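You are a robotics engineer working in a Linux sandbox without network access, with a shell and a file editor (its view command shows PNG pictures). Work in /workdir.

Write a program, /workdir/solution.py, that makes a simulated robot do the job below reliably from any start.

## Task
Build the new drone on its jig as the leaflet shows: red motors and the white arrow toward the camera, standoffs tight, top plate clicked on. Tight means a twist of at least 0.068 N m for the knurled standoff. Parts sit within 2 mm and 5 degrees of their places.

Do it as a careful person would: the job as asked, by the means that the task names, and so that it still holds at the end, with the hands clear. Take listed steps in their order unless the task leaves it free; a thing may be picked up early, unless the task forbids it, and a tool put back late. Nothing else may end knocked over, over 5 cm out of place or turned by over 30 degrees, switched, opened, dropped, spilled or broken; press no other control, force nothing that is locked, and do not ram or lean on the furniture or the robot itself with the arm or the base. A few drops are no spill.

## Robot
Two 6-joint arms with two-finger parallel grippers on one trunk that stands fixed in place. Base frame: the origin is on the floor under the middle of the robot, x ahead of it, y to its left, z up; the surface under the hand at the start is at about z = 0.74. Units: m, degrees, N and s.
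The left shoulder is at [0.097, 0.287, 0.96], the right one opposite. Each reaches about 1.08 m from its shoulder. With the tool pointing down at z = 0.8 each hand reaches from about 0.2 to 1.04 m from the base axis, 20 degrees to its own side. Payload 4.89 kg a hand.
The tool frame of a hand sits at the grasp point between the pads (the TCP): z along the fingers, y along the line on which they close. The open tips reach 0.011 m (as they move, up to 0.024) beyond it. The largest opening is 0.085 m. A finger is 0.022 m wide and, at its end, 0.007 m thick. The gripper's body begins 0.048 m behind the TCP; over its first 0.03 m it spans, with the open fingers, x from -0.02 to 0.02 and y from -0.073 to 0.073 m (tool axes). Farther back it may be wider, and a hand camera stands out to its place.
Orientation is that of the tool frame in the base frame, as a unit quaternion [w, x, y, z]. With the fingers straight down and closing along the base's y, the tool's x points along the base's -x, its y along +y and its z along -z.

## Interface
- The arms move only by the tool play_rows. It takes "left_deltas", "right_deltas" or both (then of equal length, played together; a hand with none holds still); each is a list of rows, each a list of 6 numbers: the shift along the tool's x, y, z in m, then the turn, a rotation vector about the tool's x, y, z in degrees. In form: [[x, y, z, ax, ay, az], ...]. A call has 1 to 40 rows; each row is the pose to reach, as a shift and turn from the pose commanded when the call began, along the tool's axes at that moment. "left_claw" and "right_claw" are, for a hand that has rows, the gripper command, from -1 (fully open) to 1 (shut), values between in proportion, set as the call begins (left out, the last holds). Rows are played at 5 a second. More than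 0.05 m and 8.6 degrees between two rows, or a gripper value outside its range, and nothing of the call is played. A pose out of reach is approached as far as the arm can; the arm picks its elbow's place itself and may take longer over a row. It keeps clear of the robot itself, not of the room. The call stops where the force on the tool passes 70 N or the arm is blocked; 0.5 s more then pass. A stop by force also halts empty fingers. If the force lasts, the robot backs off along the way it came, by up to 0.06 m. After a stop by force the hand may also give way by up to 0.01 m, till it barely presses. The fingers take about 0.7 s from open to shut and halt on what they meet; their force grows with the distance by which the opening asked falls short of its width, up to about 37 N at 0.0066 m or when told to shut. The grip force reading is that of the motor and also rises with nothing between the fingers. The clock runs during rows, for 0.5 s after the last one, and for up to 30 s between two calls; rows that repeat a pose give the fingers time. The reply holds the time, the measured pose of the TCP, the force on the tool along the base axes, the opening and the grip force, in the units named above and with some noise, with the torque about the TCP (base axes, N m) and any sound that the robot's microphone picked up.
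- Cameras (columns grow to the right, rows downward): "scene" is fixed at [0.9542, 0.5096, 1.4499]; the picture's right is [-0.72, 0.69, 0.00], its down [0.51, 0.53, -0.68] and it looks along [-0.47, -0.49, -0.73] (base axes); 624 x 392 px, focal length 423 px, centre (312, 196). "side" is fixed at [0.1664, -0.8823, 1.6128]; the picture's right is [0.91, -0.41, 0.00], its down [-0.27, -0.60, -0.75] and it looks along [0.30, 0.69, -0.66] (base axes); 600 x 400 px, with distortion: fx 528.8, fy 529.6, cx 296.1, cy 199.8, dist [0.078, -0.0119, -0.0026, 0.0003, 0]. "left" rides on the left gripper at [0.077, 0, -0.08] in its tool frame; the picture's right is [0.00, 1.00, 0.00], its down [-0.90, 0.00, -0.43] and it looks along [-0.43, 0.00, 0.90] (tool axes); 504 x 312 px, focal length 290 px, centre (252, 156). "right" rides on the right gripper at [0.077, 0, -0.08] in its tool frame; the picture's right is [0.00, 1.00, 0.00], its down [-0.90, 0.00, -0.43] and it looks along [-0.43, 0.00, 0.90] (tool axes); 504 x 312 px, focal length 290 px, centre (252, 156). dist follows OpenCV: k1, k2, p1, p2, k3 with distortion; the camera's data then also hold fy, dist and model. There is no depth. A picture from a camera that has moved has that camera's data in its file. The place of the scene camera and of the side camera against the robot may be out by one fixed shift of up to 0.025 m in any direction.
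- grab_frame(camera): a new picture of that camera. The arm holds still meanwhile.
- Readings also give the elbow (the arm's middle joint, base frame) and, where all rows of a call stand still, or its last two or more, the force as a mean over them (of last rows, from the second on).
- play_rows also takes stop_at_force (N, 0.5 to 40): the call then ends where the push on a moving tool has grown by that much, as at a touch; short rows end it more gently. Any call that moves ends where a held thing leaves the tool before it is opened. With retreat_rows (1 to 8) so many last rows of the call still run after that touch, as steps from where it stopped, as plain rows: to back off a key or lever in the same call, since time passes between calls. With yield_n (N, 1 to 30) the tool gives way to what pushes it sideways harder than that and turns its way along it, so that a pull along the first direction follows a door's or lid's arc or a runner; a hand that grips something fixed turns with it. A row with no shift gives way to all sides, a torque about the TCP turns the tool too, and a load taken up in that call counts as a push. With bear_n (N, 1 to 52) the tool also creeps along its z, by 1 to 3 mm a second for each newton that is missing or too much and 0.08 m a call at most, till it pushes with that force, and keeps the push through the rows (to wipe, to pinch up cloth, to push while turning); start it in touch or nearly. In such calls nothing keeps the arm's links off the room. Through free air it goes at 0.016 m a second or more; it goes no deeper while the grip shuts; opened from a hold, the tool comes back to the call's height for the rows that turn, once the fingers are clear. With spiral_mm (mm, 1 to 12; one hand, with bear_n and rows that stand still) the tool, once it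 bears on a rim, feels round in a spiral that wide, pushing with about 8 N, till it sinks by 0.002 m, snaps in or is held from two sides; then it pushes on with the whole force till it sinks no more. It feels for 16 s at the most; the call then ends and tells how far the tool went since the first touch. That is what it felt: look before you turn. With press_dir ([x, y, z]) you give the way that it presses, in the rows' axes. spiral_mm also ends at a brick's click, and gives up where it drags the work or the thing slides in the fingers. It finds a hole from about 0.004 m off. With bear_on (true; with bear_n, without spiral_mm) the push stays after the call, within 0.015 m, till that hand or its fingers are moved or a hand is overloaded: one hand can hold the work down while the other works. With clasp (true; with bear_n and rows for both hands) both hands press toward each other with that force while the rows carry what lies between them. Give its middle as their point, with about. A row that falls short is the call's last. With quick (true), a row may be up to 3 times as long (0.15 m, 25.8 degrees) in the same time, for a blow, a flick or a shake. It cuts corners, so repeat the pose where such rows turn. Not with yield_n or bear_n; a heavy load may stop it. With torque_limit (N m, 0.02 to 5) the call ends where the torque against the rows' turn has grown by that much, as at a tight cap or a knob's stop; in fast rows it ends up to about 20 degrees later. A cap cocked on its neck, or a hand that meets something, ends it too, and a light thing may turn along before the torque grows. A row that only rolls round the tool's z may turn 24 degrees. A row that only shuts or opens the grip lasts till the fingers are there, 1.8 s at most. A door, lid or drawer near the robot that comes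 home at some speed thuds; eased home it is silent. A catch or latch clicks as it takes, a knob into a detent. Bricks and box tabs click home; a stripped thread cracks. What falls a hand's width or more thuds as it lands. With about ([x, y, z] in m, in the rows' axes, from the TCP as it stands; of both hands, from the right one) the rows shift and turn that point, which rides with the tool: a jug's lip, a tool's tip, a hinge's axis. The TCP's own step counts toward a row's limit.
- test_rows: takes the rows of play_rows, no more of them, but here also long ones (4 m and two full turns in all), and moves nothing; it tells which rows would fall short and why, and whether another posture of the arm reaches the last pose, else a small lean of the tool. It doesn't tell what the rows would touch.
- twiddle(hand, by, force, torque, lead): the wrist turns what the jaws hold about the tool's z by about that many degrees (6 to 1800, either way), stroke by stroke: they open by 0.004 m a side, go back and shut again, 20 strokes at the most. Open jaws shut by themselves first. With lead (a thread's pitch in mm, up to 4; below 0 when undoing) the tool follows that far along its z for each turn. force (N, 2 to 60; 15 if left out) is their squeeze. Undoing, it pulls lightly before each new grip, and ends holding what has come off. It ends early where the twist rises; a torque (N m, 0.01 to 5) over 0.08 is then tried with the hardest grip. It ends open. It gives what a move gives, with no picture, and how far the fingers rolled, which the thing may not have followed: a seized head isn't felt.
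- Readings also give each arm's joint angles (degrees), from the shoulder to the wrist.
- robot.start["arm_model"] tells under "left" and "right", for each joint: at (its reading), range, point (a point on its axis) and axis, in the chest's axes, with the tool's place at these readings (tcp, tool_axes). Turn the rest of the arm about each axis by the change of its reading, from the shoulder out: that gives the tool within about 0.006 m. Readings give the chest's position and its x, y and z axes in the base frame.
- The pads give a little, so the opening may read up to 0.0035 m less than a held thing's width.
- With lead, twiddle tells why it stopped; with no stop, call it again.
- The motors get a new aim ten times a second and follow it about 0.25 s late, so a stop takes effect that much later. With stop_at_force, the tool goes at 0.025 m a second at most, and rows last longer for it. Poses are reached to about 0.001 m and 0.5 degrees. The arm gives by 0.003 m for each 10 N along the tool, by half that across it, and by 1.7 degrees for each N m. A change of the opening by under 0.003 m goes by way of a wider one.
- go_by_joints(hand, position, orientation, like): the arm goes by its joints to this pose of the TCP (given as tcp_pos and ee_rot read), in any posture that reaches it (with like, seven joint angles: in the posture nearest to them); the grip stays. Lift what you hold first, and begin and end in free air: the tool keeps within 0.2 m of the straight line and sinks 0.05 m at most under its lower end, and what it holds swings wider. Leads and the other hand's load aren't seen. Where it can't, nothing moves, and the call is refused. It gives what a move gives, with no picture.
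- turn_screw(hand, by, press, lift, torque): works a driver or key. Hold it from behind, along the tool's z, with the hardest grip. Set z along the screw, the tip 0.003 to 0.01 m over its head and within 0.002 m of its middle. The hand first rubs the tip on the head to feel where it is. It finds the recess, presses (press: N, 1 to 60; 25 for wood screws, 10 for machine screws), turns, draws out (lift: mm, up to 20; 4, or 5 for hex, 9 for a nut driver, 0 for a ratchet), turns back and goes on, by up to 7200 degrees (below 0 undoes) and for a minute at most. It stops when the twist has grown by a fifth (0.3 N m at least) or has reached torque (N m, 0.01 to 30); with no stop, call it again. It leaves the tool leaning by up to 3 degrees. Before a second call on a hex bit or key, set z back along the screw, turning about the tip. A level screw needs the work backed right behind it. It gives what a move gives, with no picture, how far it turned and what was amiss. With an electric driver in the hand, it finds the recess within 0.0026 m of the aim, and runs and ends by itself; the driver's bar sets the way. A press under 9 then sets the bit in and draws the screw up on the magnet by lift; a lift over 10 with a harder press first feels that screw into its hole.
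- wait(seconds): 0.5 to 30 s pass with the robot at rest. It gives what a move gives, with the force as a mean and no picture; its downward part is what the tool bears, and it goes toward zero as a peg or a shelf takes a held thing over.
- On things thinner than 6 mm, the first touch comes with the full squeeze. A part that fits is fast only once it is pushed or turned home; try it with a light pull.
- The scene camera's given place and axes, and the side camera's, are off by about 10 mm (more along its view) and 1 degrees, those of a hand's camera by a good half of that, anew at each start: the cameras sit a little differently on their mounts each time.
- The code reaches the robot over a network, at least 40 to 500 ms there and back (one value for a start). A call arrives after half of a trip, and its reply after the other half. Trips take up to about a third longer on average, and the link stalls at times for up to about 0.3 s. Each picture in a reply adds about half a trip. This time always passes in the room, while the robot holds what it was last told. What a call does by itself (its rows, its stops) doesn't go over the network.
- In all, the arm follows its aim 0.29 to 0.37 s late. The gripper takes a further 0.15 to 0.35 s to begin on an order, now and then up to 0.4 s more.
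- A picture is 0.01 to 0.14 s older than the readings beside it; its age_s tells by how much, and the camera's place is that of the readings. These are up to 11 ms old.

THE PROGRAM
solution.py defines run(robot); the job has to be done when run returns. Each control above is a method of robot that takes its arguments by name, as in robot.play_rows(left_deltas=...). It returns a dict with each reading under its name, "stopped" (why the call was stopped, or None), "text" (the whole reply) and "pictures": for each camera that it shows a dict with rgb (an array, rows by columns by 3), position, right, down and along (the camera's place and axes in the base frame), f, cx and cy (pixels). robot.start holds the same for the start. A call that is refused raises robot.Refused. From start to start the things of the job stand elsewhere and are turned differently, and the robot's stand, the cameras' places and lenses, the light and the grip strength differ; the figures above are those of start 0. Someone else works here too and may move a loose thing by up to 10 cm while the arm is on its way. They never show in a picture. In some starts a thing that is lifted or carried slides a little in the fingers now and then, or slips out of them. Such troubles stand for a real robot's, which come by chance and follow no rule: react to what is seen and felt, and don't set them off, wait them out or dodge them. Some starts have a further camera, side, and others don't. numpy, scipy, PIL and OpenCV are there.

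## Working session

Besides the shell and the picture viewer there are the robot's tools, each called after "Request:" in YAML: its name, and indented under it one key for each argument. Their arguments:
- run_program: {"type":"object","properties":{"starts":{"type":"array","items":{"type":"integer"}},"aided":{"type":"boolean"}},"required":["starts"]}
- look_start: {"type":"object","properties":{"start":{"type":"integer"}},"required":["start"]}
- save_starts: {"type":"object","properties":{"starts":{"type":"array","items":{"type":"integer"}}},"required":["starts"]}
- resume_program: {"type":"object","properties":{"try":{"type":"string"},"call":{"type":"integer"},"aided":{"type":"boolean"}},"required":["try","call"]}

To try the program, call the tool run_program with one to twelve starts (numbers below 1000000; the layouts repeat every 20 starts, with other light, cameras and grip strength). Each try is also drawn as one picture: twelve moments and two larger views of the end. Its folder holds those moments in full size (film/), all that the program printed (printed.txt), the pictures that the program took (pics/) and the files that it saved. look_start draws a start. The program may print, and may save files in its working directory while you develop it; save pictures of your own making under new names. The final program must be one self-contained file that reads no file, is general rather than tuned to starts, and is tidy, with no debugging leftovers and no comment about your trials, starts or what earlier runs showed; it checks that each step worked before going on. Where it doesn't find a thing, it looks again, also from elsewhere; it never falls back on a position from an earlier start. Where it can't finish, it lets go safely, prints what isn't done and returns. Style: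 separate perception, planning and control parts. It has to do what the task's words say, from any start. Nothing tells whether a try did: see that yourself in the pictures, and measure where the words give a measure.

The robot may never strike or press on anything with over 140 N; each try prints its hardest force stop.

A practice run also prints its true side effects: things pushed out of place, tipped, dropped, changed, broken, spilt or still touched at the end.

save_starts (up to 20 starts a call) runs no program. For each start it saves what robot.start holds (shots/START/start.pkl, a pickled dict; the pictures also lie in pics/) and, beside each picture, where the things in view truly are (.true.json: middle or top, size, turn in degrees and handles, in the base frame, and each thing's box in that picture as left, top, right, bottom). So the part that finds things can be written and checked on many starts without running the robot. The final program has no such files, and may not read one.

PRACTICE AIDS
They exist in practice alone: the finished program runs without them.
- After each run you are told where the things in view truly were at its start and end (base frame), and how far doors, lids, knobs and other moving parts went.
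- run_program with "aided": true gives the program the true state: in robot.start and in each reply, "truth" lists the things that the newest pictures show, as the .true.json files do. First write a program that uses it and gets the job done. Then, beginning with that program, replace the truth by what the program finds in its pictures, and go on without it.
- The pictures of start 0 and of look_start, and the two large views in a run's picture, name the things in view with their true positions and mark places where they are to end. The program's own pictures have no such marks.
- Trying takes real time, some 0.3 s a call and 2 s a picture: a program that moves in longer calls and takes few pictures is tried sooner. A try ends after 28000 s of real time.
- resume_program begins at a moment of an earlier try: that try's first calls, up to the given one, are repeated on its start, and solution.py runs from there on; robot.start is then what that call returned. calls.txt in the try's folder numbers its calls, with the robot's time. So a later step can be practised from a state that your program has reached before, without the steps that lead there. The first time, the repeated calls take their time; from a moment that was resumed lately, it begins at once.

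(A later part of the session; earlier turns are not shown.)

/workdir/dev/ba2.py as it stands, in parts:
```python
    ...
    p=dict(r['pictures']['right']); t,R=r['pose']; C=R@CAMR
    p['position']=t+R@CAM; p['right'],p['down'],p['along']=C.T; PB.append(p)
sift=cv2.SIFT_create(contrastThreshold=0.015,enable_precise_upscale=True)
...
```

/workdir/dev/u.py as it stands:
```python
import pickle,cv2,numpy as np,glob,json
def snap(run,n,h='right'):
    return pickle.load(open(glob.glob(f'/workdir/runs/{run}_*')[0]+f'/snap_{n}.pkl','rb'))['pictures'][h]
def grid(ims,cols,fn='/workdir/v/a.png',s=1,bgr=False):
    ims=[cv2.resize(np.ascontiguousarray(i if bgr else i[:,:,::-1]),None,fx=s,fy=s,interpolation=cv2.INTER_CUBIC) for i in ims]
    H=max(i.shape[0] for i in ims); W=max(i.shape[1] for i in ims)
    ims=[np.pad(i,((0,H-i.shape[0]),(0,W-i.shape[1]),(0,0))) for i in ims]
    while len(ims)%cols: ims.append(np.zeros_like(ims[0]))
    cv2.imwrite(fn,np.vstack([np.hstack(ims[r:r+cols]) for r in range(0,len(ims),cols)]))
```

```bash
mkdir -p /workdir/src; cd /workdir/src; cat > a_geometry.py <<'EOF'
"""Builds the drone on its jig, in the order that the leaflet shows.

The file has five parts: geometry and the shapes of the things, perception, planning,
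control, and the job itself. Lengths are in millimetres and angles in degrees throughout;
only the Hand class and the pictures convert from and to the robot's metres.
"""
import itertools

import cv2
import numpy as np
from scipy.spatial.transform import Rotation

# ======================================================================================
# Geometry
# ======================================================================================
UP = np.array([0.0, 0.0, 1.0])


def unit(v):
    return v / np.maximum(np.linalg.norm(v, axis=-1, keepdims=True), 1e-9)


def dot(a, b):
    return (a * b).sum(-1)


def wrap(angle):
    return (angle + 180.0) % 360.0 - 180.0


def frame(place=(0, 0, 0), yaw=0.0, pitch=0.0, roll=0.0):
    pose = np.eye(4)
    pose[:3, :3] = Rotation.from_euler("ZYX", [yaw, pitch, roll], degrees=True).as_matrix()
    pose[:3, 3] = place
    return pose


def screw(shift, turn):
    """The pose with this shift and this rotation vector."""
    pose = frame(shift)
    pose[:3, :3] = Rotation.from_rotvec(turn, degrees=True).as_matrix()
    return pose


def inverse(pose):
    return np.linalg.inv(pose)


def apply(pose, points):
    return np.asarray(points, float) @ pose[:3, :3].T + pose[:3, 3]


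def shifted(pose, shift):
    return frame(shift) @ pose


def raised(pose, height):
    return shifted(pose, UP * height)


def turn_of(pose):
    return Rotation.from_matrix(pose[:3, :3]).as_rotvec(degrees=True)


def yaw_of(pose):
    return np.degrees(np.arctan2(pose[1, 0], pose[0, 0]))


def tilt_of(pose):
    return np.degrees(np.arccos(np.clip(pose[2, 2], -1, 1)))


def gap(a, b):
    """Distance and angle between two poses."""
    step = inverse(a) @ b
    return np.linalg.norm(step[:3, 3]), np.linalg.norm(turn_of(step))


def blend(a, b, share):
    step = inverse(a) @ b
    return a @ screw(step[:3, 3] * share, turn_of(step) * share)


def turned_about(pose, point, turn):
    """The pose turned by a rotation vector (base axes) about a point."""
    return frame(point) @ screw((0, 0, 0), turn) @ frame(-np.asarray(point, float)) @ pose


class Block:
    """An upright prism with rounded corners, of which all shapes are made.

    edges names the edges that pictures show well: t the top rim, b the bottom rim, v the
    upright ones, c creases too (not only outlines). tone is the colour of its top.
    """

    def __init__(self, x, y, length, width, z0, z1, r=0.0, yaw=0.0, bevel=0.0, edges="tbv", tone=None):
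        self.pose = frame((x, y, 0), yaw)
        self.half = np.array([length, width]) / 2
        self.z0, self.z1, self.r, self.bevel, self.edges, self.tone = z0, z1, r, bevel, edges, tone

    def local(self, points):
        return (points - self.pose[:3, 3]) @ self.pose[:3, :3]

    def flat_distance(self, xy):
        q = np.abs(xy) - (self.half - self.r)
        return np.linalg.norm(np.maximum(q, 0), axis=-1) + np.minimum(q.max(-1), 0) - self.r

    def distance(self, points):
        p = self.local(points)
        flat = self.flat_distance(p[..., :2])
        high = np.maximum(self.z0 - p[..., 2], p[..., 2] - self.z1)
        return np.hypot(np.maximum(flat, 0), np.maximum(high, 0)) + np.minimum(np.maximum(flat, high), 0)

    def hides(self, points, eye, margin):
        """Which of the lines from the points to the eye pass within the margin of the block."""
        p, ray = self.local(points), self.local(eye) - self.local(points)
        ray = np.where(np.abs(ray) < 1e-6, 1e-6, ray)
        a = (np.r_[-self.half, self.z0] - margin - p) / ray
        b = (np.r_[self.half, self.z1] + margin - p) / ray
        enter, leave = np.maximum(np.minimum(a, b).max(1), 0), np.minimum(np.maximum(a, b).min(1), 1)
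        hit = enter < leave
        if self.r > 0 and hit.any():
            along = enter[hit, None] + (leave - enter)[hit, None] * np.linspace(0, 1, 7)
            passing = p[hit, None, :2] + along[..., None] * ray[hit, None, :2]
            hit[hit] = self.flat_distance(passing).min(1) < margin
        return hit

    def outline(self, spacing):
        """Points on the outline at z = 0 and its outward normals there."""
        points, normals = [], []
        core = self.half - self.r
        for side in range(4):
            out = np.array([np.cos(side * np.pi / 2), np.sin(side * np.pi / 2), 0])
            along = np.cross(UP, out)
            depth, reach = core[side % 2], core[1 - side % 2]
            for share in spread(2 * reach, spacing):
                points.append(out * (depth + self.r) + along * reach * (2 * share - 1))
                normals.append(out)
            for share in spread(self.r * np.pi / 2, min(spacing, self.r) if self.r > 0.9 else spacing):
                normals.append(out * np.cos(share * np.pi / 2) + along * np.sin(share * np.pi / 2))
                points.append(out * depth + along * reach + normals[-1] * self.r)
        return apply(self.pose, points), np.array(normals) @ self.pose[:3, :3].T

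    def edge_samples(self, spacing):
        """Rows of: core point, the two faces' normals, radius, crease flag, way to the twin rim."""
        points, normals = self.outline(spacing)
        crease, thick = "c" in self.edges, self.z1 - self.z0
        rows = []
        for p, n in zip(points, normals):
            if "t" in self.edges:
                rows.append([*(p - n * self.bevel + UP * (self.z1 - self.bevel)), *UP, *n, self.bevel, crease, -thick])
            if "b" in self.edges:
                rows.append([*(p + UP * self.z0), *-UP, *n, 0, False, thick])
        if "v" in self.edges:
            for (sx, sy), share in itertools.product(CORNERS, spread(thick - self.bevel, spacing)):
                core = apply(self.pose, [*((self.half - self.r) * (sx, sy)), self.z0 + share * (thick - self.bevel)])
                rows.append([*core, *self.pose[:3, 0] * sx, *self.pose[:3, 1] * sy, self.r, crease and self.r < 1, 0])
        return np.array(rows, float).reshape(-1, 12)


CORNERS = [(1, 1), (-1, 1), (-1, -1), (1, -1)]


def spread(length, spacing):
    count = int(round(length / spacing + 0.013))
    return (np.arange(count) + 0.5) / max(count, 1)


def disc(x, y, diameter, z0, z1, **looks):
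    return Block(x, y, diameter, diameter, z0, z1, r=diameter / 2, **looks)


def ring(x, y, diameter, z):
    """A round hole or mark in a level face."""
    angles = np.linspace(0, 2 * np.pi, int(np.clip(diameter * 3.3, 10, 20)), endpoint=False)
    out = np.c_[np.cos(angles), np.sin(angles), 0 * angles]
    return mark_rows(np.array([x, y, z]) + out * diameter / 2, out)


def painted(corners, z, spacing=1.0):
    """A polygon drawn on a level face."""
    corners = np.c_[corners, np.full(len(corners), z)]
    points, normals = [], []
    for a, b in zip(corners, np.roll(corners, -1, 0)):
        for share in spread(np.linalg.norm(b - a), spacing):
            points.append(a + (b - a) * share)
            normals.append(unit(np.cross(b - a, UP)))
    return mark_rows(np.array(points), np.array(normals))


def mark_rows(points, normals):
    return np.array([[*p, *UP, *n, 0, 2, 0] for p, n in zip(points, normals)], float)


class Shape:
    """A rigid thing: blocks, and the holes and marks on them."""

    def __init__(self, name, blocks, marks=(), spacing=1.5):
        self.name, self.blocks = name, blocks
        rows, owners = [], []
        for number, block in enumerate(blocks):
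            own = block.edge_samples(spacing)
            on_edge = own[:, :3] + unit(own[:, 3:6] + own[:, 6:9]) * own[:, 9:10] + own[:, 6:9] * 0.7
            for other in blocks:
                if other is not block and len(own):
                    keep = other.distance(on_edge + own[:, 3:6] * -0.2) > 0.1
                    own, on_edge = own[keep], on_edge[keep]
            rows.append(own)
            owners += [number] * len(own)
        for number, mark in enumerate(marks):
            rows.append(mark)
            owners += [len(blocks) + number] * len(mark)
        self.rows, self.owner = np.vstack(rows), np.array(owners)

    def distance(self, points):
        return np.min([block.distance(points) for block in self.blocks], axis=0)

    def hides(self, points, eye, margin):
        return np.any([block.hides(points, eye, margin) for block in self.blocks], axis=0)

    def edges_from(self, eye):
        """All edge samples as seen from an eye: points, tangents, outward normals, shown or not."""
        core, face_a, face_b, radius, kind = (self.rows[:, s] for s in (np.s_[:3], np.s_[3:6], np.s_[6:9], np.s_[9:10], 10))
        points = core
        for _ in range(2):
            sight = unit(eye - points)
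            a, b = dot(face_a, sight), dot(face_b, sight)
            outline = (a > 0) != (b > 0)
            out = unit(np.where(outline[:, None], face_a * np.abs(b)[:, None] + face_b * np.abs(a)[:, None], face_a + face_b))
            points = core + out * radius
        shown = np.where(kind == 2, a > 0.3, outline | ((kind == 1) & (a > 0) & (b > 0)))
        out = np.where((outline & (kind != 2))[:, None], out, face_b)
        return points, np.cross(face_a, face_b), out, shown
EOF
cat > ../dev/geo.py <<'EOF'
# parametric models for measuring
def jig(p):
    B=[Block(0,0,p['b'],p['b'],0,p['bh'],edges='tbvc'),Block(0,0,p['c'],p['c'],p['bh'],p['ch'],edges='tbvc')]
    for x0,x1,w,s in ((p['n0'],p['n1'],p['nw'],-1),(p['t0'],p['t1'],p['tw'],1)):
        B.append(Block(s*(x0+x1)/2,0,x1-x0,w,p['bh'],p['ch'],edges='tbvc'))
        B.append(Block(s*(x1-p['ww']/2),0,p['ww'],w,p['ch'],p['wh'],r=0.5,bevel=p['bv'],edges='t'))
        for t in (-1,1): B.append(Block(s*(x0+p['wi']+x1)/2,t*(w-p['ww'])/2,x1-x0-p['wi'],p['ww'],p['ch'],p['wh'],r=0.5,bevel=p['bv'],edges='t'))
    for a in (45,135,-135,-45):
        F=frame(yaw=a)
        B.append(Block(*apply(F,(p['ar'],0,0))[:2],p['al'],p['aw'],p['bh'],p['ah'],yaw=a,edges='tbvc'))
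        for t in (-1,1): B.append(Block(*apply(F,(p['awr'],t*(p['aw']-p['ww'])/2,0))[:2],p['awl'],p['ww'],p['ah'],p['awh'],yaw=a,r=.5,bevel=p['bv'],edges='t'))
    return Shape('jig',B,[ring(sx*p['sx'],sy*p['sy'],p['sd'],p['sz']) for sx,sy in CORNERS],spacing=2.5)
JIGP=dict(b=206,bh=8,c=32,ch=20,n0=54,n1=78.5,nw=41,t0=55,t1=80,tw=51,ww=6,wh=26,bv=1.5,wi=4,ar=107.5,al=21,aw=41,ah=22,awr=111,awl=13,awh=27,sx=20,sy=95.5,sd=6,sz=8.3)
def bottom(p):
    B=[Block(0,0,p['l'],p['w'],0,p['t'],r=p['r']),Block(-p['n']/2,0,p['n'],p['nw'],0,p['t'],r=p['r2']),Block(p['e']/2,0,p['e'],p['ew'],0,p['t'],r=p['r2']),
       Block(p['cx'],0,p['cl'],p['cw'],p['t'],p['ch'],r=p['cr'],bevel=p['cr']),Block(p['xx'],p['xy'],p['xl'],p['xw'],p['t'],p['xh'],r=1.5)]
    B+=[disc(sx*p['s'],sy*p['s'],p['sd'],p['t'],p['sh'],bevel=0.8,edges='tv') for sx,sy in CORNERS]
    B+=[disc(sx*p['p'],sy*p['p'],p['pd'],p['t'],p['ph'],bevel=0.5,edges='tv') for sx,sy in CORNERS]
    return Shape('bottom',B)
BOTP=dict(l=56,w=56,t=2,r=5,n=70,nw=26,r2=3,e=72,ew=36,cx=-57,cl=20,cw=20,ch=24,cr=1.5,xx=58,xy=0,xl=8,xw=16,xh=18,s=21,sd=3.5,sh=19,p=9.7,pd=2.4,ph=5)
def arm(p):
    B=[Block((p['e']+112)/2,0,112-p['e'],p['w'],0,p['t'],r=p['r']),disc(112,0,p['pd'],0,p['t']),disc(112,0,p['md'],p['t'],p['mh'],bevel=p['bv'],edges='tv'),disc(112,0,p['sd'],p['mh'],p['sh'],bevel=0.5,edges='tv'),
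       Block(p['bx'],0,p['bl'],p['bw'],0,p['bh'],edges='t')]
    return Shape('arm',B,[ring(p['h1'],0,p['d1'],p['t']),ring(p['h2'],0,p['d2'],p['t'])])
ARMP=dict(e=8.2,w=13,t=4,r=2,pd=29,md=27.5,mh=25,bv=1,sd=5,sh=40,bx=73,bl=11,bw=13.4,bh=6,h1=13.7,d1=3.2,h2=29.7,d2=4.4)
def clamp(p):
    B=[Block(0,0,p['l'],p['l'],0,p['t'],r=p['r'],edges='tbc')]
    B+=[disc(sx*p['p'],sy*p['p'],p['sd'],p['t'],p['sh']) for sx,sy in CORNERS]
    B+=[disc(sx*p['p'],sy*p['p'],p['pd'],p['sh'],p['ph'],bevel=0.6,edges='tv') for sx,sy in CORNERS]
    return Shape('clamp',B,[ring(sx*p['s'],sy*p['s'],p['d'],p['t']) for sx,sy in CORNERS])
CLAP=dict(l=56,t=2,r=4,p=10,sd=5,sh=4.5,pd=2.6,ph=15,s=21,d=4.8)
def fc(p):
    B=[Block(0,0,p['l'],p['l'],p['z'],p['h'],r=p['r'],edges='tc'),Block(0,0,p['l'],p['l'],0,p['t'],r=p['r'],edges='b'),Block(0,0,24,24,p['t'],p['z'],edges='')]
    A=[(-p['a0'],0),(-p['a1'],-p['aw']),(-p['a1'],-p['as']),(p['a2'],-p['as']),(p['a2'],p['as']),(-p['a1'],p['as']),(-p['a1'],p['aw'])]
    return Shape('fc',B,[ring(sx*p['s'],sy*p['s'],p['d'],p['h']) for sx,sy in CORNERS]+[painted(A,p['h'])])
FCP={'l':28,'z':9.4,'h':11,'r':2,'t':1.6,'a0':11.6,'a1':2,'aw':7,'as':2.5,'a2':10,'s':10,'d':3.8}
def top(p):
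    B=[Block(0,0,p['l'],p['w'],p['z0'],p['z1'],r=p['r']),Block(0,0,p['tl'],p['tw'],p['z0'],p['z1'],r=p['r2']),Block(0,0,p['gl'],p['gw'],p['z1'],p['gh'],r=p['gr'],bevel=p['gr'])]
    B+=[disc(sx*p['s'],sy*p['s'],p['sd'],0,p['z0'],edges='bv') for sx,sy in CORNERS]
    return Shape('top',B,[ring(sx*p['s'],sy*p['s'],p['d'],p['z1']) for sx,sy in CORNERS])
TOPP=dict(l=56,w=56,z0=7,z1=9,r=5,tl=86,tw=30,r2=3,gl=30,gw=24,gh=23,gr=2,s=21,sd=15,d=5.4)
def standoff(p):
    return Shape('standoff',[disc(0,0,p['d'],0,p['h'],bevel=p['bv'])],spacing=1.0)
STAP=dict(d=10,h=24,bv=1)
EOF
cat > b_fit.py <<'EOF'


# ======================================================================================
# Perception
# ======================================================================================
class View:
    """One picture of a hand's camera, with the pose of the tool when it was taken."""

    def __init__(self, picture, tool, mount, width):
        self.rgb, self.tool, self.mount = picture["rgb"], tool, mount
        self.f, self.centre = picture["f"], np.array([picture["cx"], picture["cy"]]) - 0.5
        self.size = np.array(self.rgb.shape[1::-1])
        self.fingers = gripper_shape(width)
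        smooth = cv2.GaussianBlur(self.rgb.astype(np.float32), (0, 0), 0.6)
        self.slopes = [cv2.Scharr(smooth, cv2.CV_32F, *order) / 32 for order in ((1, 0), (0, 1))]

    @property
    def camera(self):
        return self.tool @ self.mount.pose

    def project(self, points):
        p = apply(inverse(self.camera), points)
        return p[..., :2] / np.maximum(p[..., 2:], 1.0) * self.f + self.centre

    def rays(self, pixels):
        flat = (np.asarray(pixels, float) - self.centre) / self.f
        return np.concatenate([flat, np.ones_like(flat[..., :1])], -1) @ self.camera[:3, :3].T

    def on_level(self, pixels, z):
        rays, eye = self.rays(pixels), self.camera[:3, 3]
        return eye + rays * ((z - eye[2]) / rays[..., 2:])

    def shows(self, points, others=(), border=3):
        """Which points lie in the picture, not behind the fingers or the other things."""
        pixels = self.project(points)
        free = ((pixels > border) & (pixels < self.size - 1 - border)).all(-1)
        for shape, pose, margin in [(self.fingers, self.tool, 0.8)] + [(s, p, 0.0) for s, p in others]:
            if free.any():
                back = inverse(pose)
                free[free] = ~shape.hides(apply(back, points[free]), apply(back, self.camera[:3, 3]), margin)
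        return free

    def nearest_edges(self, pixels, normals, reach):
        """For each pixel, the offset along its normal of the best edge within reach, and its strength."""
        offsets = np.arange(-reach - 0.5, reach + 0.6, 0.5)
        grid = (pixels[:, None] + offsets[None, :, None] * normals[:, None]).astype(np.float32)
        gx, gy = (cv2.remap(s, grid, None, cv2.INTER_CUBIC) for s in self.slopes)
        nx, ny = normals[:, 0, None, None], normals[:, 1, None, None]
        across, along = np.linalg.norm(gx * nx + gy * ny, axis=2), np.linalg.norm(gx * ny - gy * nx, axis=2)
        middle = across[:, 1:-1]
        peak = (middle >= across[:, :-2]) & (middle > across[:, 2:]) & (middle > 1.5 * along[:, 1:-1])
        best = np.argmax(peak * np.sqrt(middle) * np.exp(-(offsets[1:-1] / reach) ** 2), axis=1)
        row = np.arange(len(best))
        before, at, after = (across[row, best + k] for k in range(3))
        fine = 0.25 * (after - before) / np.maximum(2 * at - before - after, 1e-6)
        return offsets[best + 1] + np.clip(fine, -0.25, 0.25), at * peak[row, best]


class Mount:
    """Where a camera sits on its hand."""

    def __init__(self):
        self.pose = NOMINAL_MOUNT.copy()


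def visible_edges(shape, pose, view, others=()):
    """The shape's edge samples that the view shows: indices, points, pixels, normals, trust."""
    eye = apply(inverse(pose), view.camera[:3, 3])
    points, tangents, out, shown = shape.edges_from(eye)
    shown[shown] = ~shape.hides(points[shown] + out[shown] * 0.15, eye, -0.05)
    world = apply(pose, points)
    shown[shown] = view.shows(world[shown], others)
    index = np.flatnonzero(shown)
    world, pixels = world[index], view.project(world[index])

    def image_step(vectors):
        return view.project(world + vectors @ pose[:3, :3].T) - pixels

    along = unit(image_step(tangents[index] * 0.1))
    normals = np.c_[along[:, 1], -along[:, 0]]
    normals *= np.where(dot(normals, image_step(out[index] * 0.1)) < 0, -1, 1)[:, None]
    # The two rims of a thin plate blur into each other when they are a pixel or two apart.
    twin = np.abs(dot(image_step(shape.rows[index, 11:12] * UP), normals))
    side_shows = dot(shape.rows[index, 6:9], eye - points[index]) > 0
    trust = np.where(side_shows & (twin > 0.6) & (twin < 3), 0.25, 1.0)
    return index, world, pixels, normals, trust


def edge_equations(shape, pose, view, reach, others=()):
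    """Matches the shape's edges in one view: points, pixels per mm of each, offsets, weights."""
    index, world, pixels, normals, trust = visible_edges(shape, pose, view, others)
    if not len(index):
        return index, world, world, trust, trust
    offsets, strength = view.nearest_edges(pixels, normals, reach)
    camera = view.camera
    p = apply(inverse(camera), world)
    gain = np.c_[normals, -dot(normals, p[:, :2]) / p[:, 2]] * (view.f / p[:, 2:])
    return index, world, gain @ camera[:3, :3].T, offsets, trust * np.clip((strength - 2) / 8, 0, 1)


def pose_rows(world, gain, pivot):
    """How a shift, and a turn about the pivot, move each matched edge in the picture."""
    return np.c_[gain, np.radians(np.cross(world - pivot, gain))]


def robust(offsets, scale):
    return 1 / (1 + (offsets / scale) ** 2) ** 2


def fit_pose(shape, pose, views, reaches=(5, 4, 3, 2, 2, 2), others=(), firmness=None):
    """Moves the shape till its edges lie on those in the views.

    firmness gives, for the shifts and turns along the base axes, how far (mm, degrees) the
    first pose may be out.
    """
    first = pose
    middle = shape.rows[:, :3].mean(0)
    prior = np.diag(1 / np.square(firmness if firmness is not None else [30, 30, 30, 30, 30, 30], dtype=float))
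    for reach in reaches:
        pivot = apply(pose, middle)
        found = [edge_equations(shape, pose, view, reach, others) for view in views]
        world, gain, offsets, weights = (np.concatenate([f[k] for f in found]) for k in range(1, 5))
        rows = pose_rows(world, gain, pivot)
        drift = np.r_[pivot - apply(first, middle), turn_of(pose @ inverse(first))]
        step = np.zeros(6)
        for scale in (reach, reach / 2, reach / 3):
            weighted = rows.T * (weights * robust(offsets - rows @ step, scale))
            step = np.linalg.solve(weighted @ rows + prior + np.eye(6) * 0.02, weighted @ offsets - prior @ drift)
        pose = shifted(turned_about(pose, pivot, step[3:]), step[:3])
    return pose
EOF
cat > a2_tmp.py <<'EOF'
NOMINAL_MOUNT = np.array([[0, -0.9023, -0.431, 77], [1, 0, 0, 0], [0, -0.431, 0.9023, -80], [0, 0, 0, 1.0]])
NOMINAL_MOUNT = screw(NOMINAL_MOUNT[:3,3],turn_of(NOMINAL_MOUNT))
def tip_reach(width):
    return 11 - 44 + np.sqrt(57.5 ** 2 - (width / 2 - 5.7) ** 2)
def gripper_shape(width):
    tip=tip_reach(width); B=[]
    for s in (-1,1):
        B+=[Block(0,s*(width/2+3.7),22,7.5,tip-38,tip,edges=''),Block(0,s*(width/2+10),17,7,tip-38,tip-5,edges=''),Block(0,s*(width/2+14),39,34,tip-60,tip-37,edges='')]
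    return Shape('gripper',B)
EOF
cd ../dev; cat > meas.py <<'EOF'
import sys,glob,pickle
for f in ('../src/a_geometry.py','../src/a2_tmp.py','../src/b_fit.py','geo.py'): exec(open(f).read())
from u import grid
from scipy.optimize import least_squares
def campose(p):
    C=np.eye(4); C[:3,:3]=np.array([p['right'],p['down'],p['along']]).T; C[:3,3]=p['position']*1000
    return screw(C[:3,3],turn_of(C))
def load(run,pat,mount,src='cam',h='right'):
    V=[]
    for f in sorted(glob.glob(f'../runs/{run}_*/snap_{pat}.pkl')):
        r=pickle.load(open(f,'rb')); p=r['pictures'][h]
        T=campose(p)@inverse(NOMINAL_MOUNT)
        if src=='tcp':
            T=np.eye(4); T[:3,3]=r['pose'][0]*1000; T[:3,:3]=r['pose'][1]
        V.append(View(p,T,mount,85.3))
    return V
def overlay(shape,pose,v,s=3,pad=12,others=()):
    i,w,px,n,t=visible_edges(shape,pose,v,others)
    im=cv2.resize((255*(v.rgb/255.)**0.8).astype('uint8'),None,fx=s,fy=s,interpolation=cv2.INTER_CUBIC)
    if not len(i): return im[:10,:10]
    for q in px: cv2.circle(im,tuple(np.round(((q+.5)*s-.5)*16).astype(int)),14,(255,0,255),-1,cv2.LINE_AA,4)
    a=np.maximum(px.min(0)-pad,0).astype(int)*s; b=(px.max(0)+pad).astype(int)*s
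    return im[a[1]:b[1],a[0]:b[0]]
def joint(build,P,sets,free,reaches=(6,5,4,3,2,2,2),cal=False,flat=True,verbose=True):
    """sets: list of [pose, views]; fits geometry, poses and optionally the mounts"""
    P=dict(P)
    for reach in reaches:
        sh=build(P); dsh=[build({**P,k:P[k]+1e-4}) for k in free]
        J=[];O=[];W=[]; ns=len(sets); nf=len(free)
        for si,(pose,views) in enumerate(sets):
            for v in views:
                idx,world,gain,off,w=edge_equations(sh,pose,v,reach)
                if not len(idx): continue
                r=np.zeros((len(idx),12*ns+nf))
                r[:,12*si:12*si+6]=pose_rows(world,gain,pose[:3,3])
                if cal:
                    c=v.camera; q=-pose_rows(world,gain,c[:3,3]); r[:,12*si+6:12*si+12]=np.c_[q[:,:3]@c[:3,:3],q[:,3:]@c[:3,:3]]
                eye=apply(inverse(pose),v.camera[:3,3])
                for k,d in enumerate(dsh):
                    if len(d.rows)!=len(sh.rows): continue
                    r[:,12*ns+k]=dot(apply(pose,d.edges_from(eye)[0][idx])-world,gain)/1e-4
                J.append(r);O.append(off);W.append(w)
        J=np.vstack(J);O=np.concatenate(O);W=np.concatenate(W); x=np.zeros(J.shape[1])
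        damp=np.r_[np.tile([.01,.01,.01,.01,.01,.01]+[.01]*6,ns),np.ones(nf)*1.0]
        for sc in (reach,reach/2,reach/3,reach/3):
            A=J.T*(W*robust(O-J@x,sc)); Hs=A@J+np.diag(damp); x=np.linalg.solve(Hs,A@O)
        for si,s in enumerate(sets):
            s[0]=shifted(turned_about(s[0],s[0][:3,3],x[12*si+3:12*si+6]),x[12*si:12*si+3])
            if cal: m=s[1][0].mount; m.pose=m.pose@screw(x[12*si+6:12*si+9],x[12*si+9:12*si+12])
        for k,n in enumerate(free): P[n]+=np.clip(x[12*ns+k],-1.5,1.5)
    sd=np.sqrt(np.diag(np.linalg.inv(Hs)))
    if verbose:
        print('median',np.median(np.abs((O-J@x)[W>0.5])),'n',(W>.5).sum(),len(W))
        print(' '.join('%s=%.2f(%.2f)'%(n,P[n],sd[12*ns+k]) for k,n in enumerate(free)))
        for s in sets: print(ps(s[0]),'mount',ps(inverse(NOMINAL_MOUNT)@s[1][0].mount.pose))
    return P
def ps(T): return str(np.round(T[:3,3],2))+str(np.round(Rotation.from_matrix(T[:3,:3]).as_euler('ZYX',degrees=True),2))
m3=Mount(); m3.pose=m3.pose@screw([-0.92,-1.29,-8.47],[.114,.072,.086])
m4=Mount(); m4.pose=m4.pose@screw([-3.35,1.01,4.66],[.28,-.222,-.306])
EOF
cat > m1.py <<'EOF'
from meas import *
S=[[frame((646.5,1,740)),load('003','jig*',m3)],[frame((546.5,1,740)),load('004','jig*',m4)]]
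P=joint(jig,JIGP,S,['ch','ah'],(6,5,4),cal=True)
P=joint(jig,P,S,[k for k in P if k not in ('bv',)],(4,4,3,3,3,2,2,2,2),cal=True)
pickle.dump((P,m3.pose,m4.pose,S[0][0],S[1][0]),open('jig.pkl','wb'))
grid([overlay(jig(P),S[1][0],S[1][1][i],2) for i in (0,3,9)]+[overlay(jig(P),S[0][0],S[0][1][2],2)],2)
EOF
time python3 m1.py
```

```text
median 0.47888023559593146 n 11216 13425
ch=23.74(0.07) ah=26.50(0.06)
[6.4692e+02 5.5000e-01 7.3910e+02][-0.02 -0.19 -0.15] mount [-0.79 -1.98 -7.08][ 0.11  0.02 -0.06]
[5.4455e+02 7.3000e-01 7.3870e+02][-0.19  0.14  0.15] mount [-3.51  0.5   6.62][-0.1  -0.19  0.23]
median 0.21852964992443752 n 11295 13360
b=208.31(0.42) bh=7.43(0.15) c=31.69(0.08) ch=23.04(0.15) n0=56.48(0.13) n1=79.33(0.18) nw=39.41(0.15) t0=56.62(0.12) t1=79.34(0.18) tw=49.32(0.16) ww=5.32(0.11) wh=24.81(0.31) wi=1.70(0.35) ar=110.57(0.22) al=19.67(0.06) aw=41.45(0.10) ah=25.87(0.14) awr=112.72(0.29) awl=14.27(0.38) awh=31.33(0.32) sx=20.10(0.06) sy=96.49(0.20) sd=6.78(0.06) sz=7.77(0.15)
[ 6.4708e+02 -7.0000e-02  7.3962e+02][-0.18 -0.04 -0.11] mount [ -0.42  -1.43 -10.35][ 0.25 -0.06  0.04]
[544.55   0.8  739.35][-0.07  0.14  0.12] mount [-3.35  0.81  3.89][-0.22 -0.22  0.26]
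real	0m35.399s
user	0m36.025s
sys	0m0.479s
```

View /workdir/v/a.png

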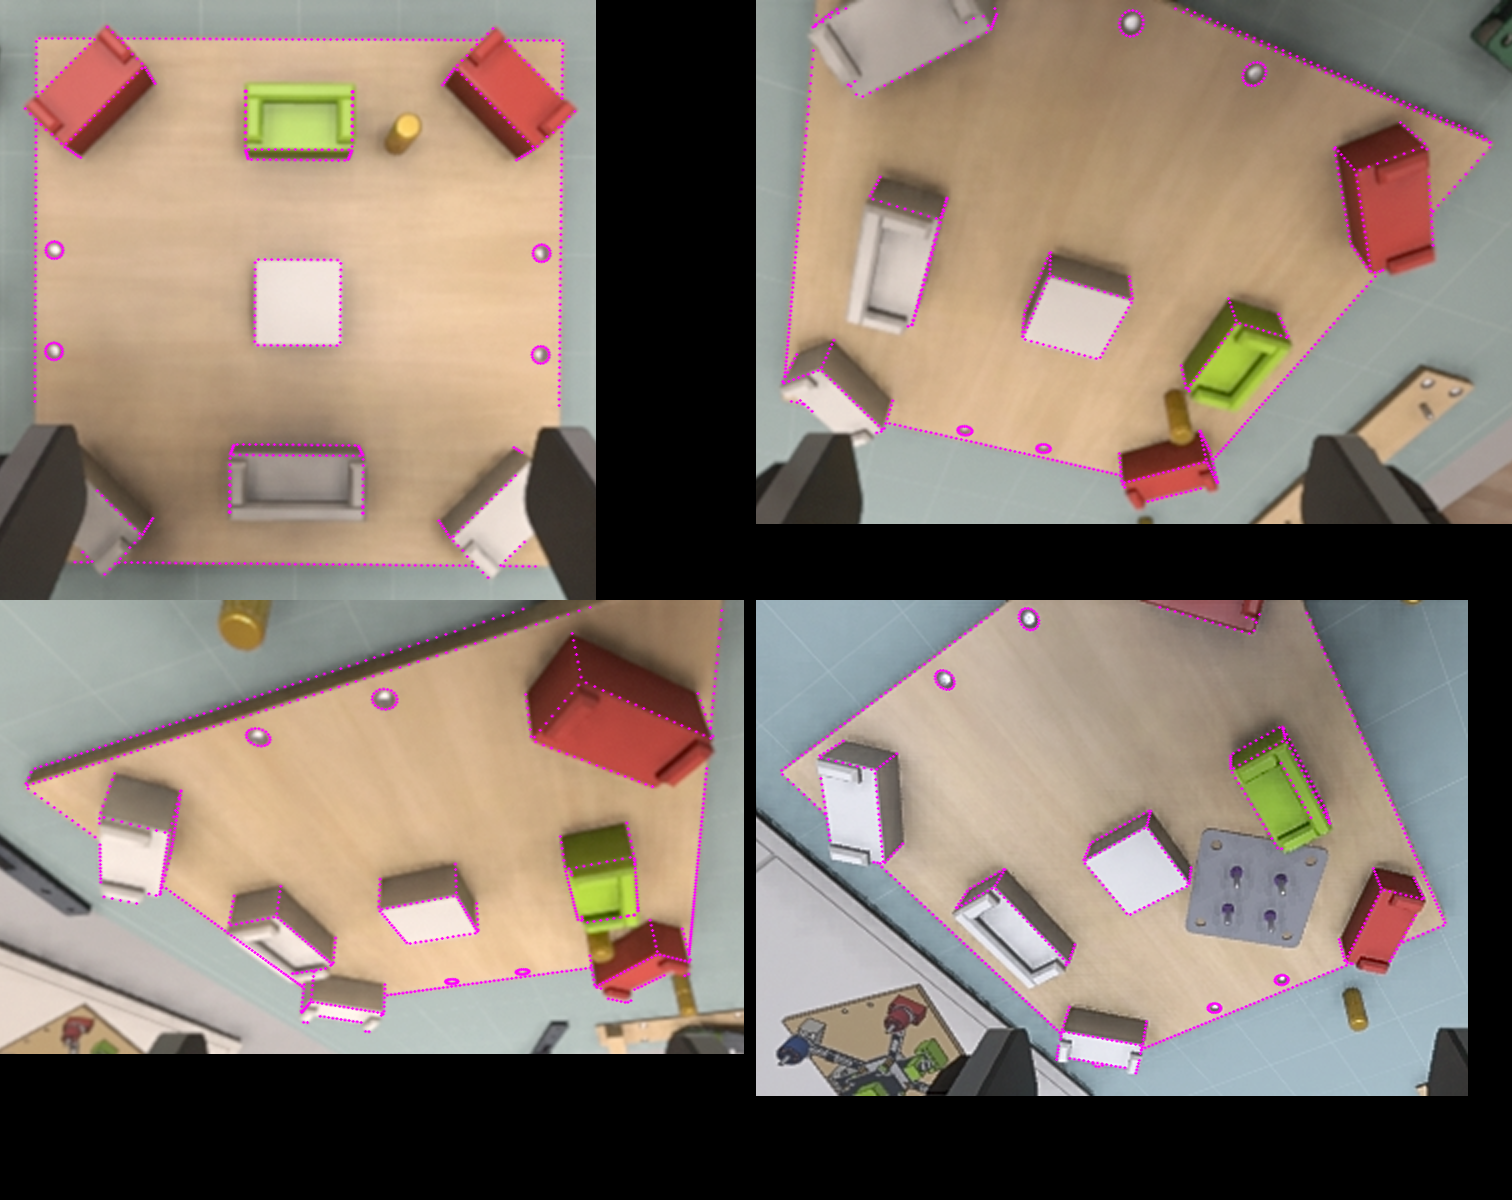

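```bash
cd /workdir/dev; python3 - <<'EOF'
s=open('../src/a_geometry.py').read()
s=s.replace("""    def edges_from(self, eye):""","""    def hides_own(self, points, owners, eye):
        hidden = np.zeros(len(points), bool)
        for number, block in enumerate(self.blocks):
            hidden |= block.hides(points, eye, -0.05) & (owners != number)
        return hidden

    def edges_from(self, eye):""")
open('../src/a_geometry.py','w').write(s)
s=open('../src/b_fit.py').read()
s=s.replace("~shape.hides(points[shown] + out[shown] * 0.15, eye, -0.05)","~shape.hides_own(points[shown] + out[shown] * 0.15, shape.owner[shown], eye)")
open('../src/b_fit.py','w').write(s)
EOF
cat > m2.py <<'EOF'
from meas import *
P,m3.pose,m4.pose,T3,T4=pickle.load(open('jig.pkl','rb'))
P['wh']=28
S=[[T3,load('003','jig*',m3)],[T4,load('004','jig*',m4)]]
P=joint(jig,P,S,[k for k in P ],(4,3,3,3,2,2,2,2),cal=True)
pickle.dump((P,m3.pose,m4.pose,S[0][0],S[1][0]),open('jig2.pkl','wb'))
sh=jig(P)
for src in ('cam','tcp'):
    m=Mount(); m.pose=m4.pose.copy()
    s=[S[1][0],load('004','jig*',m,src)]
    joint(jig,P,[s],[],(4,3,2,2,2),cal=True)
    print(src,ps(s[0]))
    for v in s[1]:
        T=fit_pose(sh,s[0],[v],(2,2,2))
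        print(ps(inverse(s[0])@T))
EOF
time python3 m2.py
```

```text
median 0.2220008213081024 n 12323 14431
b=208.58(0.41) bh=7.44(0.15) c=31.73(0.08) ch=23.09(0.15) n0=56.54(0.12) n1=79.06(0.17) nw=39.53(0.13) t0=56.69(0.12) t1=78.94(0.17) tw=49.29(0.14) ww=4.85(0.08) wh=30.31(0.29) bv=3.02(0.42) wi=2.10(0.23) ar=110.72(0.22) al=19.69(0.06) aw=41.64(0.10) ah=25.90(0.14) awr=112.72(0.25) awl=13.74(0.26) awh=31.53(0.29) sx=20.13(0.05) sy=96.61(0.19) sd=6.83(0.06) sz=7.72(0.15)
[ 6.4711e+02 -1.2000e-01  7.3963e+02][-0.15 -0.08 -0.1 ] mount [ -0.47  -1.54 -10.73][ 0.21 -0.05  0.03]
[544.55   0.81 739.34][-0.08  0.12  0.11] mount [-3.39  0.87  3.61][-0.21 -0.22  0.28]
median 0.20145068548220613 n 7251 8183

[544.55   0.81 739.34][-0.08  0.11  0.11] mount [-3.38  0.87  3.6 ][-0.21 -0.22  0.28]
cam [544.55   0.81 739.34][-0.08  0.11  0.11]
[-0.05  0.21 -0.04][-0.    0.09 -0.09]
[-0.06 -0.09 -0.16][-0.04  0.05 -0.02]
[-0.05  0.02  0.06][-0.03 -0.06 -0.07]
[ 0.12 -0.11  0.22][-0.04 -0.05 -0.04]
[-0.15  0.21  0.21][-0.    0.   -0.05]
[0.06 0.01 0.  ][ 0.02 -0.02 -0.01]
[ 0.09 -0.   -0.08][ 0.02 -0.01 -0.01]
[-0.01 -0.05  0.01][ 0.01 -0.03 -0.03]
[-0.09 -0.09 -0.1 ][ 0.01 -0.04 -0.03]
[ 0.16 -0.03 -0.01][-0.03 -0.01  0.02]
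median 0.20956636889819302 n 7212 8163

[ 5.4601e+02 -2.0000e-02  7.4057e+02][ 0.11 -0.02  0.01] mount [-3.66  1.15  3.3 ][-0.35 -0.15  0.31]
tcp [ 5.4601e+02 -2.0000e-02  7.4057e+02][ 0.11 -0.02  0.01]
[-0.16 -0.06 -0.44][-0.01  0.17 -0.03]
[0.03 0.23 0.09][-0.01  0.01  0.01]
[0.16 0.09 0.08][-0.05 -0.13  0.05]
[-0.05 -0.13 -0.05][-0.02 -0.06  0.03]
[-0.06 -0.03 -0.18][-0.02 -0.04 -0.11]
[-0.02  0.13  0.08][ 0.04  0.03 -0.01]
[-0.04  0.05  0.1 ][-0.04  0.02 -0.03]
[-0.04 -0.07 -0.01][ 0.07  0.02 -0.04]
[ 0.07 -0.01  0.08][-0.01  0.01 -0.01]
[ 0.04 -0.23 -0.  ][ 0.02 -0.01 -0.09]
real	0m34.593s
user	0m35.411s
sys	0m0.294s
```

```bash
cd /workdir/dev; cat > m3.py <<'EOF'
from meas import *
P,m3.pose,m4.pose,T3,T4=pickle.load(open('jig2.pkl','rb'))
def near(V,p,d=260): return [v for v in V if np.linalg.norm(v.camera[:3,3]-p)<d and v.shows(np.array([p],float),border=30)[0]]
A3=load('003','[abcfjkt]*',m3); A4=load('004','[abcfjkt]*',m4)
o3=np.array([1,0,-1.]); o4=np.array([-1.3,.8,-1])
def S(A,o,p,yaw,pitch=0,off=(0,0,0)):
    return [frame(np.array(p)+o,yaw,pitch)@frame(off),near(A,np.array(p,float))]
out={}; ims=[]
def do(name,build,P,sets,fixed=()):
    print('=====',name,[len(s[1]) for s in sets])
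    joint(build,P,sets,[],(8,6,5,4,3),verbose=False)
    P=joint(build,P,sets,[k for k in P if k not in fixed],(4,4,3,3,2,2,2,2))
    out[name]=(P,[s[0] for s in sets])
    for s in sets[:2]:
        vs=sorted(s[1],key=lambda v:np.linalg.norm(v.camera[:3,3]-s[0][:3,3]))
        ims.append(overlay(build(P),s[0],vs[1],3))
do('arm',arm,ARMP,[S(A3,o3,(694,-230,740),169,0,(-67.5,0,0)),S(A4,o4,(348,-236,740),68,0,(-67.5,0,0)),S(A3,o3,(693,-287,740),0,0,(-67.5,0,0))])
do('clamp',clamp,CLAP,[S(A3,o3,(613,41,748),139),S(A4,o4,(338,-122,740),75)])
do('fc',fc,FCP,[S(A3,o3,(456,-135,740),162+90),S(A4,o4,(454,-137,740),80+90)],('t','z'))
do('top',top,TOPP,[S(A3,o3,(562,-175,740),-74+90),S(A4,o4,(539,-227,740),-143+90)])
do('bottom',bottom,BOTP,[S(A3,o3,(497,255,751),83+90,-6),S(A4,o4,(381,271,753),64+90,-8)])
do('standoff',standoff,STAP,[S(A3,o3,(511,-42,740),0),S(A4,o4,(333,73,740),0)])
pickle.dump(out,open('parts.pkl','wb'))
grid(ims[:10],4)
EOF
time python3 m3.py
```

```text
===== arm [8, 11, 7]
median 0.3362944918119853 n 5083 6625
e=6.89(0.09) w=13.10(0.05) t=4.20(0.12) r=1.79(0.26) pd=28.97(0.08) md=27.29(0.06) mh=24.76(0.31) bv=1.81(0.46) sd=4.92(0.06) sh=38.54(0.17) bx=73.25(0.08) bl=11.13(0.17) bw=12.99(0.16) bh=6.10(0.18) h1=12.90(0.09) d1=3.33(0.11) h2=28.73(0.08) d2=4.36(0.09)
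[ 760.24 -242.85  739.47][ 1.6872e+02 -1.3000e-01  3.8000e-01] mount [ -0.47  -1.54 -10.73][ 0.21 -0.05  0.03]
[ 321.71 -297.28  739.71][68.   -0.33  0.39] mount [-3.39  0.87  3.61][-0.21 -0.22  0.28]
[ 627.23 -288.05  739.37][ 0.47 -0.13  0.06] mount [ -0.47  -1.54 -10.73][ 0.21 -0.05  0.03]
===== clamp [8, 17]
median 0.331809506747062 n 5822 6413
l=56.09(0.03) t=0.00(0.06) r=4.33(0.12) p=10.04(0.02) sd=5.18(0.08) sh=2.19(0.14) pd=2.79(0.06) ph=10.99(0.12) s=21.15(1.00) d=4.66(1.00)
[613.82  41.39 749.29][ 1.389e+02  3.000e-02 -8.300e-01] mount [ -0.47  -1.54 -10.73][ 0.21 -0.05  0.03]
[ 337.01 -120.7   741.97][74.9  -0.28 -0.35] mount [-3.39  0.87  3.61][-0.21 -0.22  0.28]
===== fc [13, 10]
median 0.4250521922018664 n 3353 4769
l=28.06(0.06) h=10.37(0.15) r=2.61(0.21) a0=12.29(0.13) a1=1.84(0.07) aw=7.37(0.10) as=2.65(0.04) a2=10.28(0.09) s=10.07(0.03) d=3.82(0.06)
[ 457.09 -134.92  740.19][-108.64   -0.94   -0.8 ] mount [ -0.47  -1.54 -10.73][ 0.21 -0.05  0.03]
[ 452.66 -136.64  739.86][ 1.7045e+02 -9.0000e-02 -6.0000e-02] mount [-3.39  0.87  3.61][-0.21 -0.22  0.28]
===== top [12, 7]
median 0.42386225910903497 n 4617 5456
l=56.47(0.12) w=55.79(0.08) z0=7.51(0.18) z1=8.09(0.16) r=5.67(0.20) tl=86.57(0.08) tw=29.82(0.11) r2=3.62(0.23) gl=29.66(0.09) gw=22.92(0.12) gh=22.74(0.19) gr=2.01(0.23) s=21.10(0.03) sd=14.97(0.14) d=2.39(0.07)
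[ 563.16 -174.73  740.56][ 1.587e+01 -1.000e-02  9.300e-01] mount [ -0.47  -1.54 -10.73][ 0.21 -0.05  0.03]
[ 537.45 -226.57  740.12][-5.298e+01  3.000e-02 -1.500e-01] mount [-3.39  0.87  3.61][-0.21 -0.22  0.28]
===== bottom [7, 9]
median 0.3540817897705588 n 5782 7194
l=56.59(0.12) w=56.28(0.08) t=0.71(0.13) r=4.44(0.23) n=72.59(0.11) nw=26.47(0.09) r2=2.40(0.30) e=72.54(0.05) ew=35.72(0.08) cx=-56.49(0.05) cl=18.28(0.15) cw=21.80(0.13) ch=23.27(0.16) cr=2.30(0.23) xx=58.32(0.05) xy=0.69(0.08) xl=7.85(0.08) xw=14.98(0.14) xh=15.96(0.17) s=21.15(0.02) sd=3.87(0.05) sh=16.12(0.15) p=9.99(0.06) pd=2.66(0.14) ph=3.17(0.22)
[496.88 255.35 751.72][172.74  -6.6    0.81] mount [ -0.47  -1.54 -10.73][ 0.21 -0.05  0.03]
[378.15 271.88 753.49][152.93  -7.79   3.73] mount [-3.39  0.87  3.61][-0.21 -0.22  0.28]
===== standoff [14, 5]
median 0.2884334067101354 n 1185 1219
d=9.78(0.05) h=24.34(0.37) bv=3.52(0.58)
[511.95 -41.49 740.46][-25.34  -0.44   0.22] mount [ -0.47  -1.54 -10.73][ 0.21 -0.05  0.03]
[331.64  73.47 740.19][ 0.14 -0.04 -0.01] mount [-3.39  0.87  3.61][-0.21 -0.22  0.28]
real	0m57.530s
user	1m2.096s
sys	0m1.352s
```

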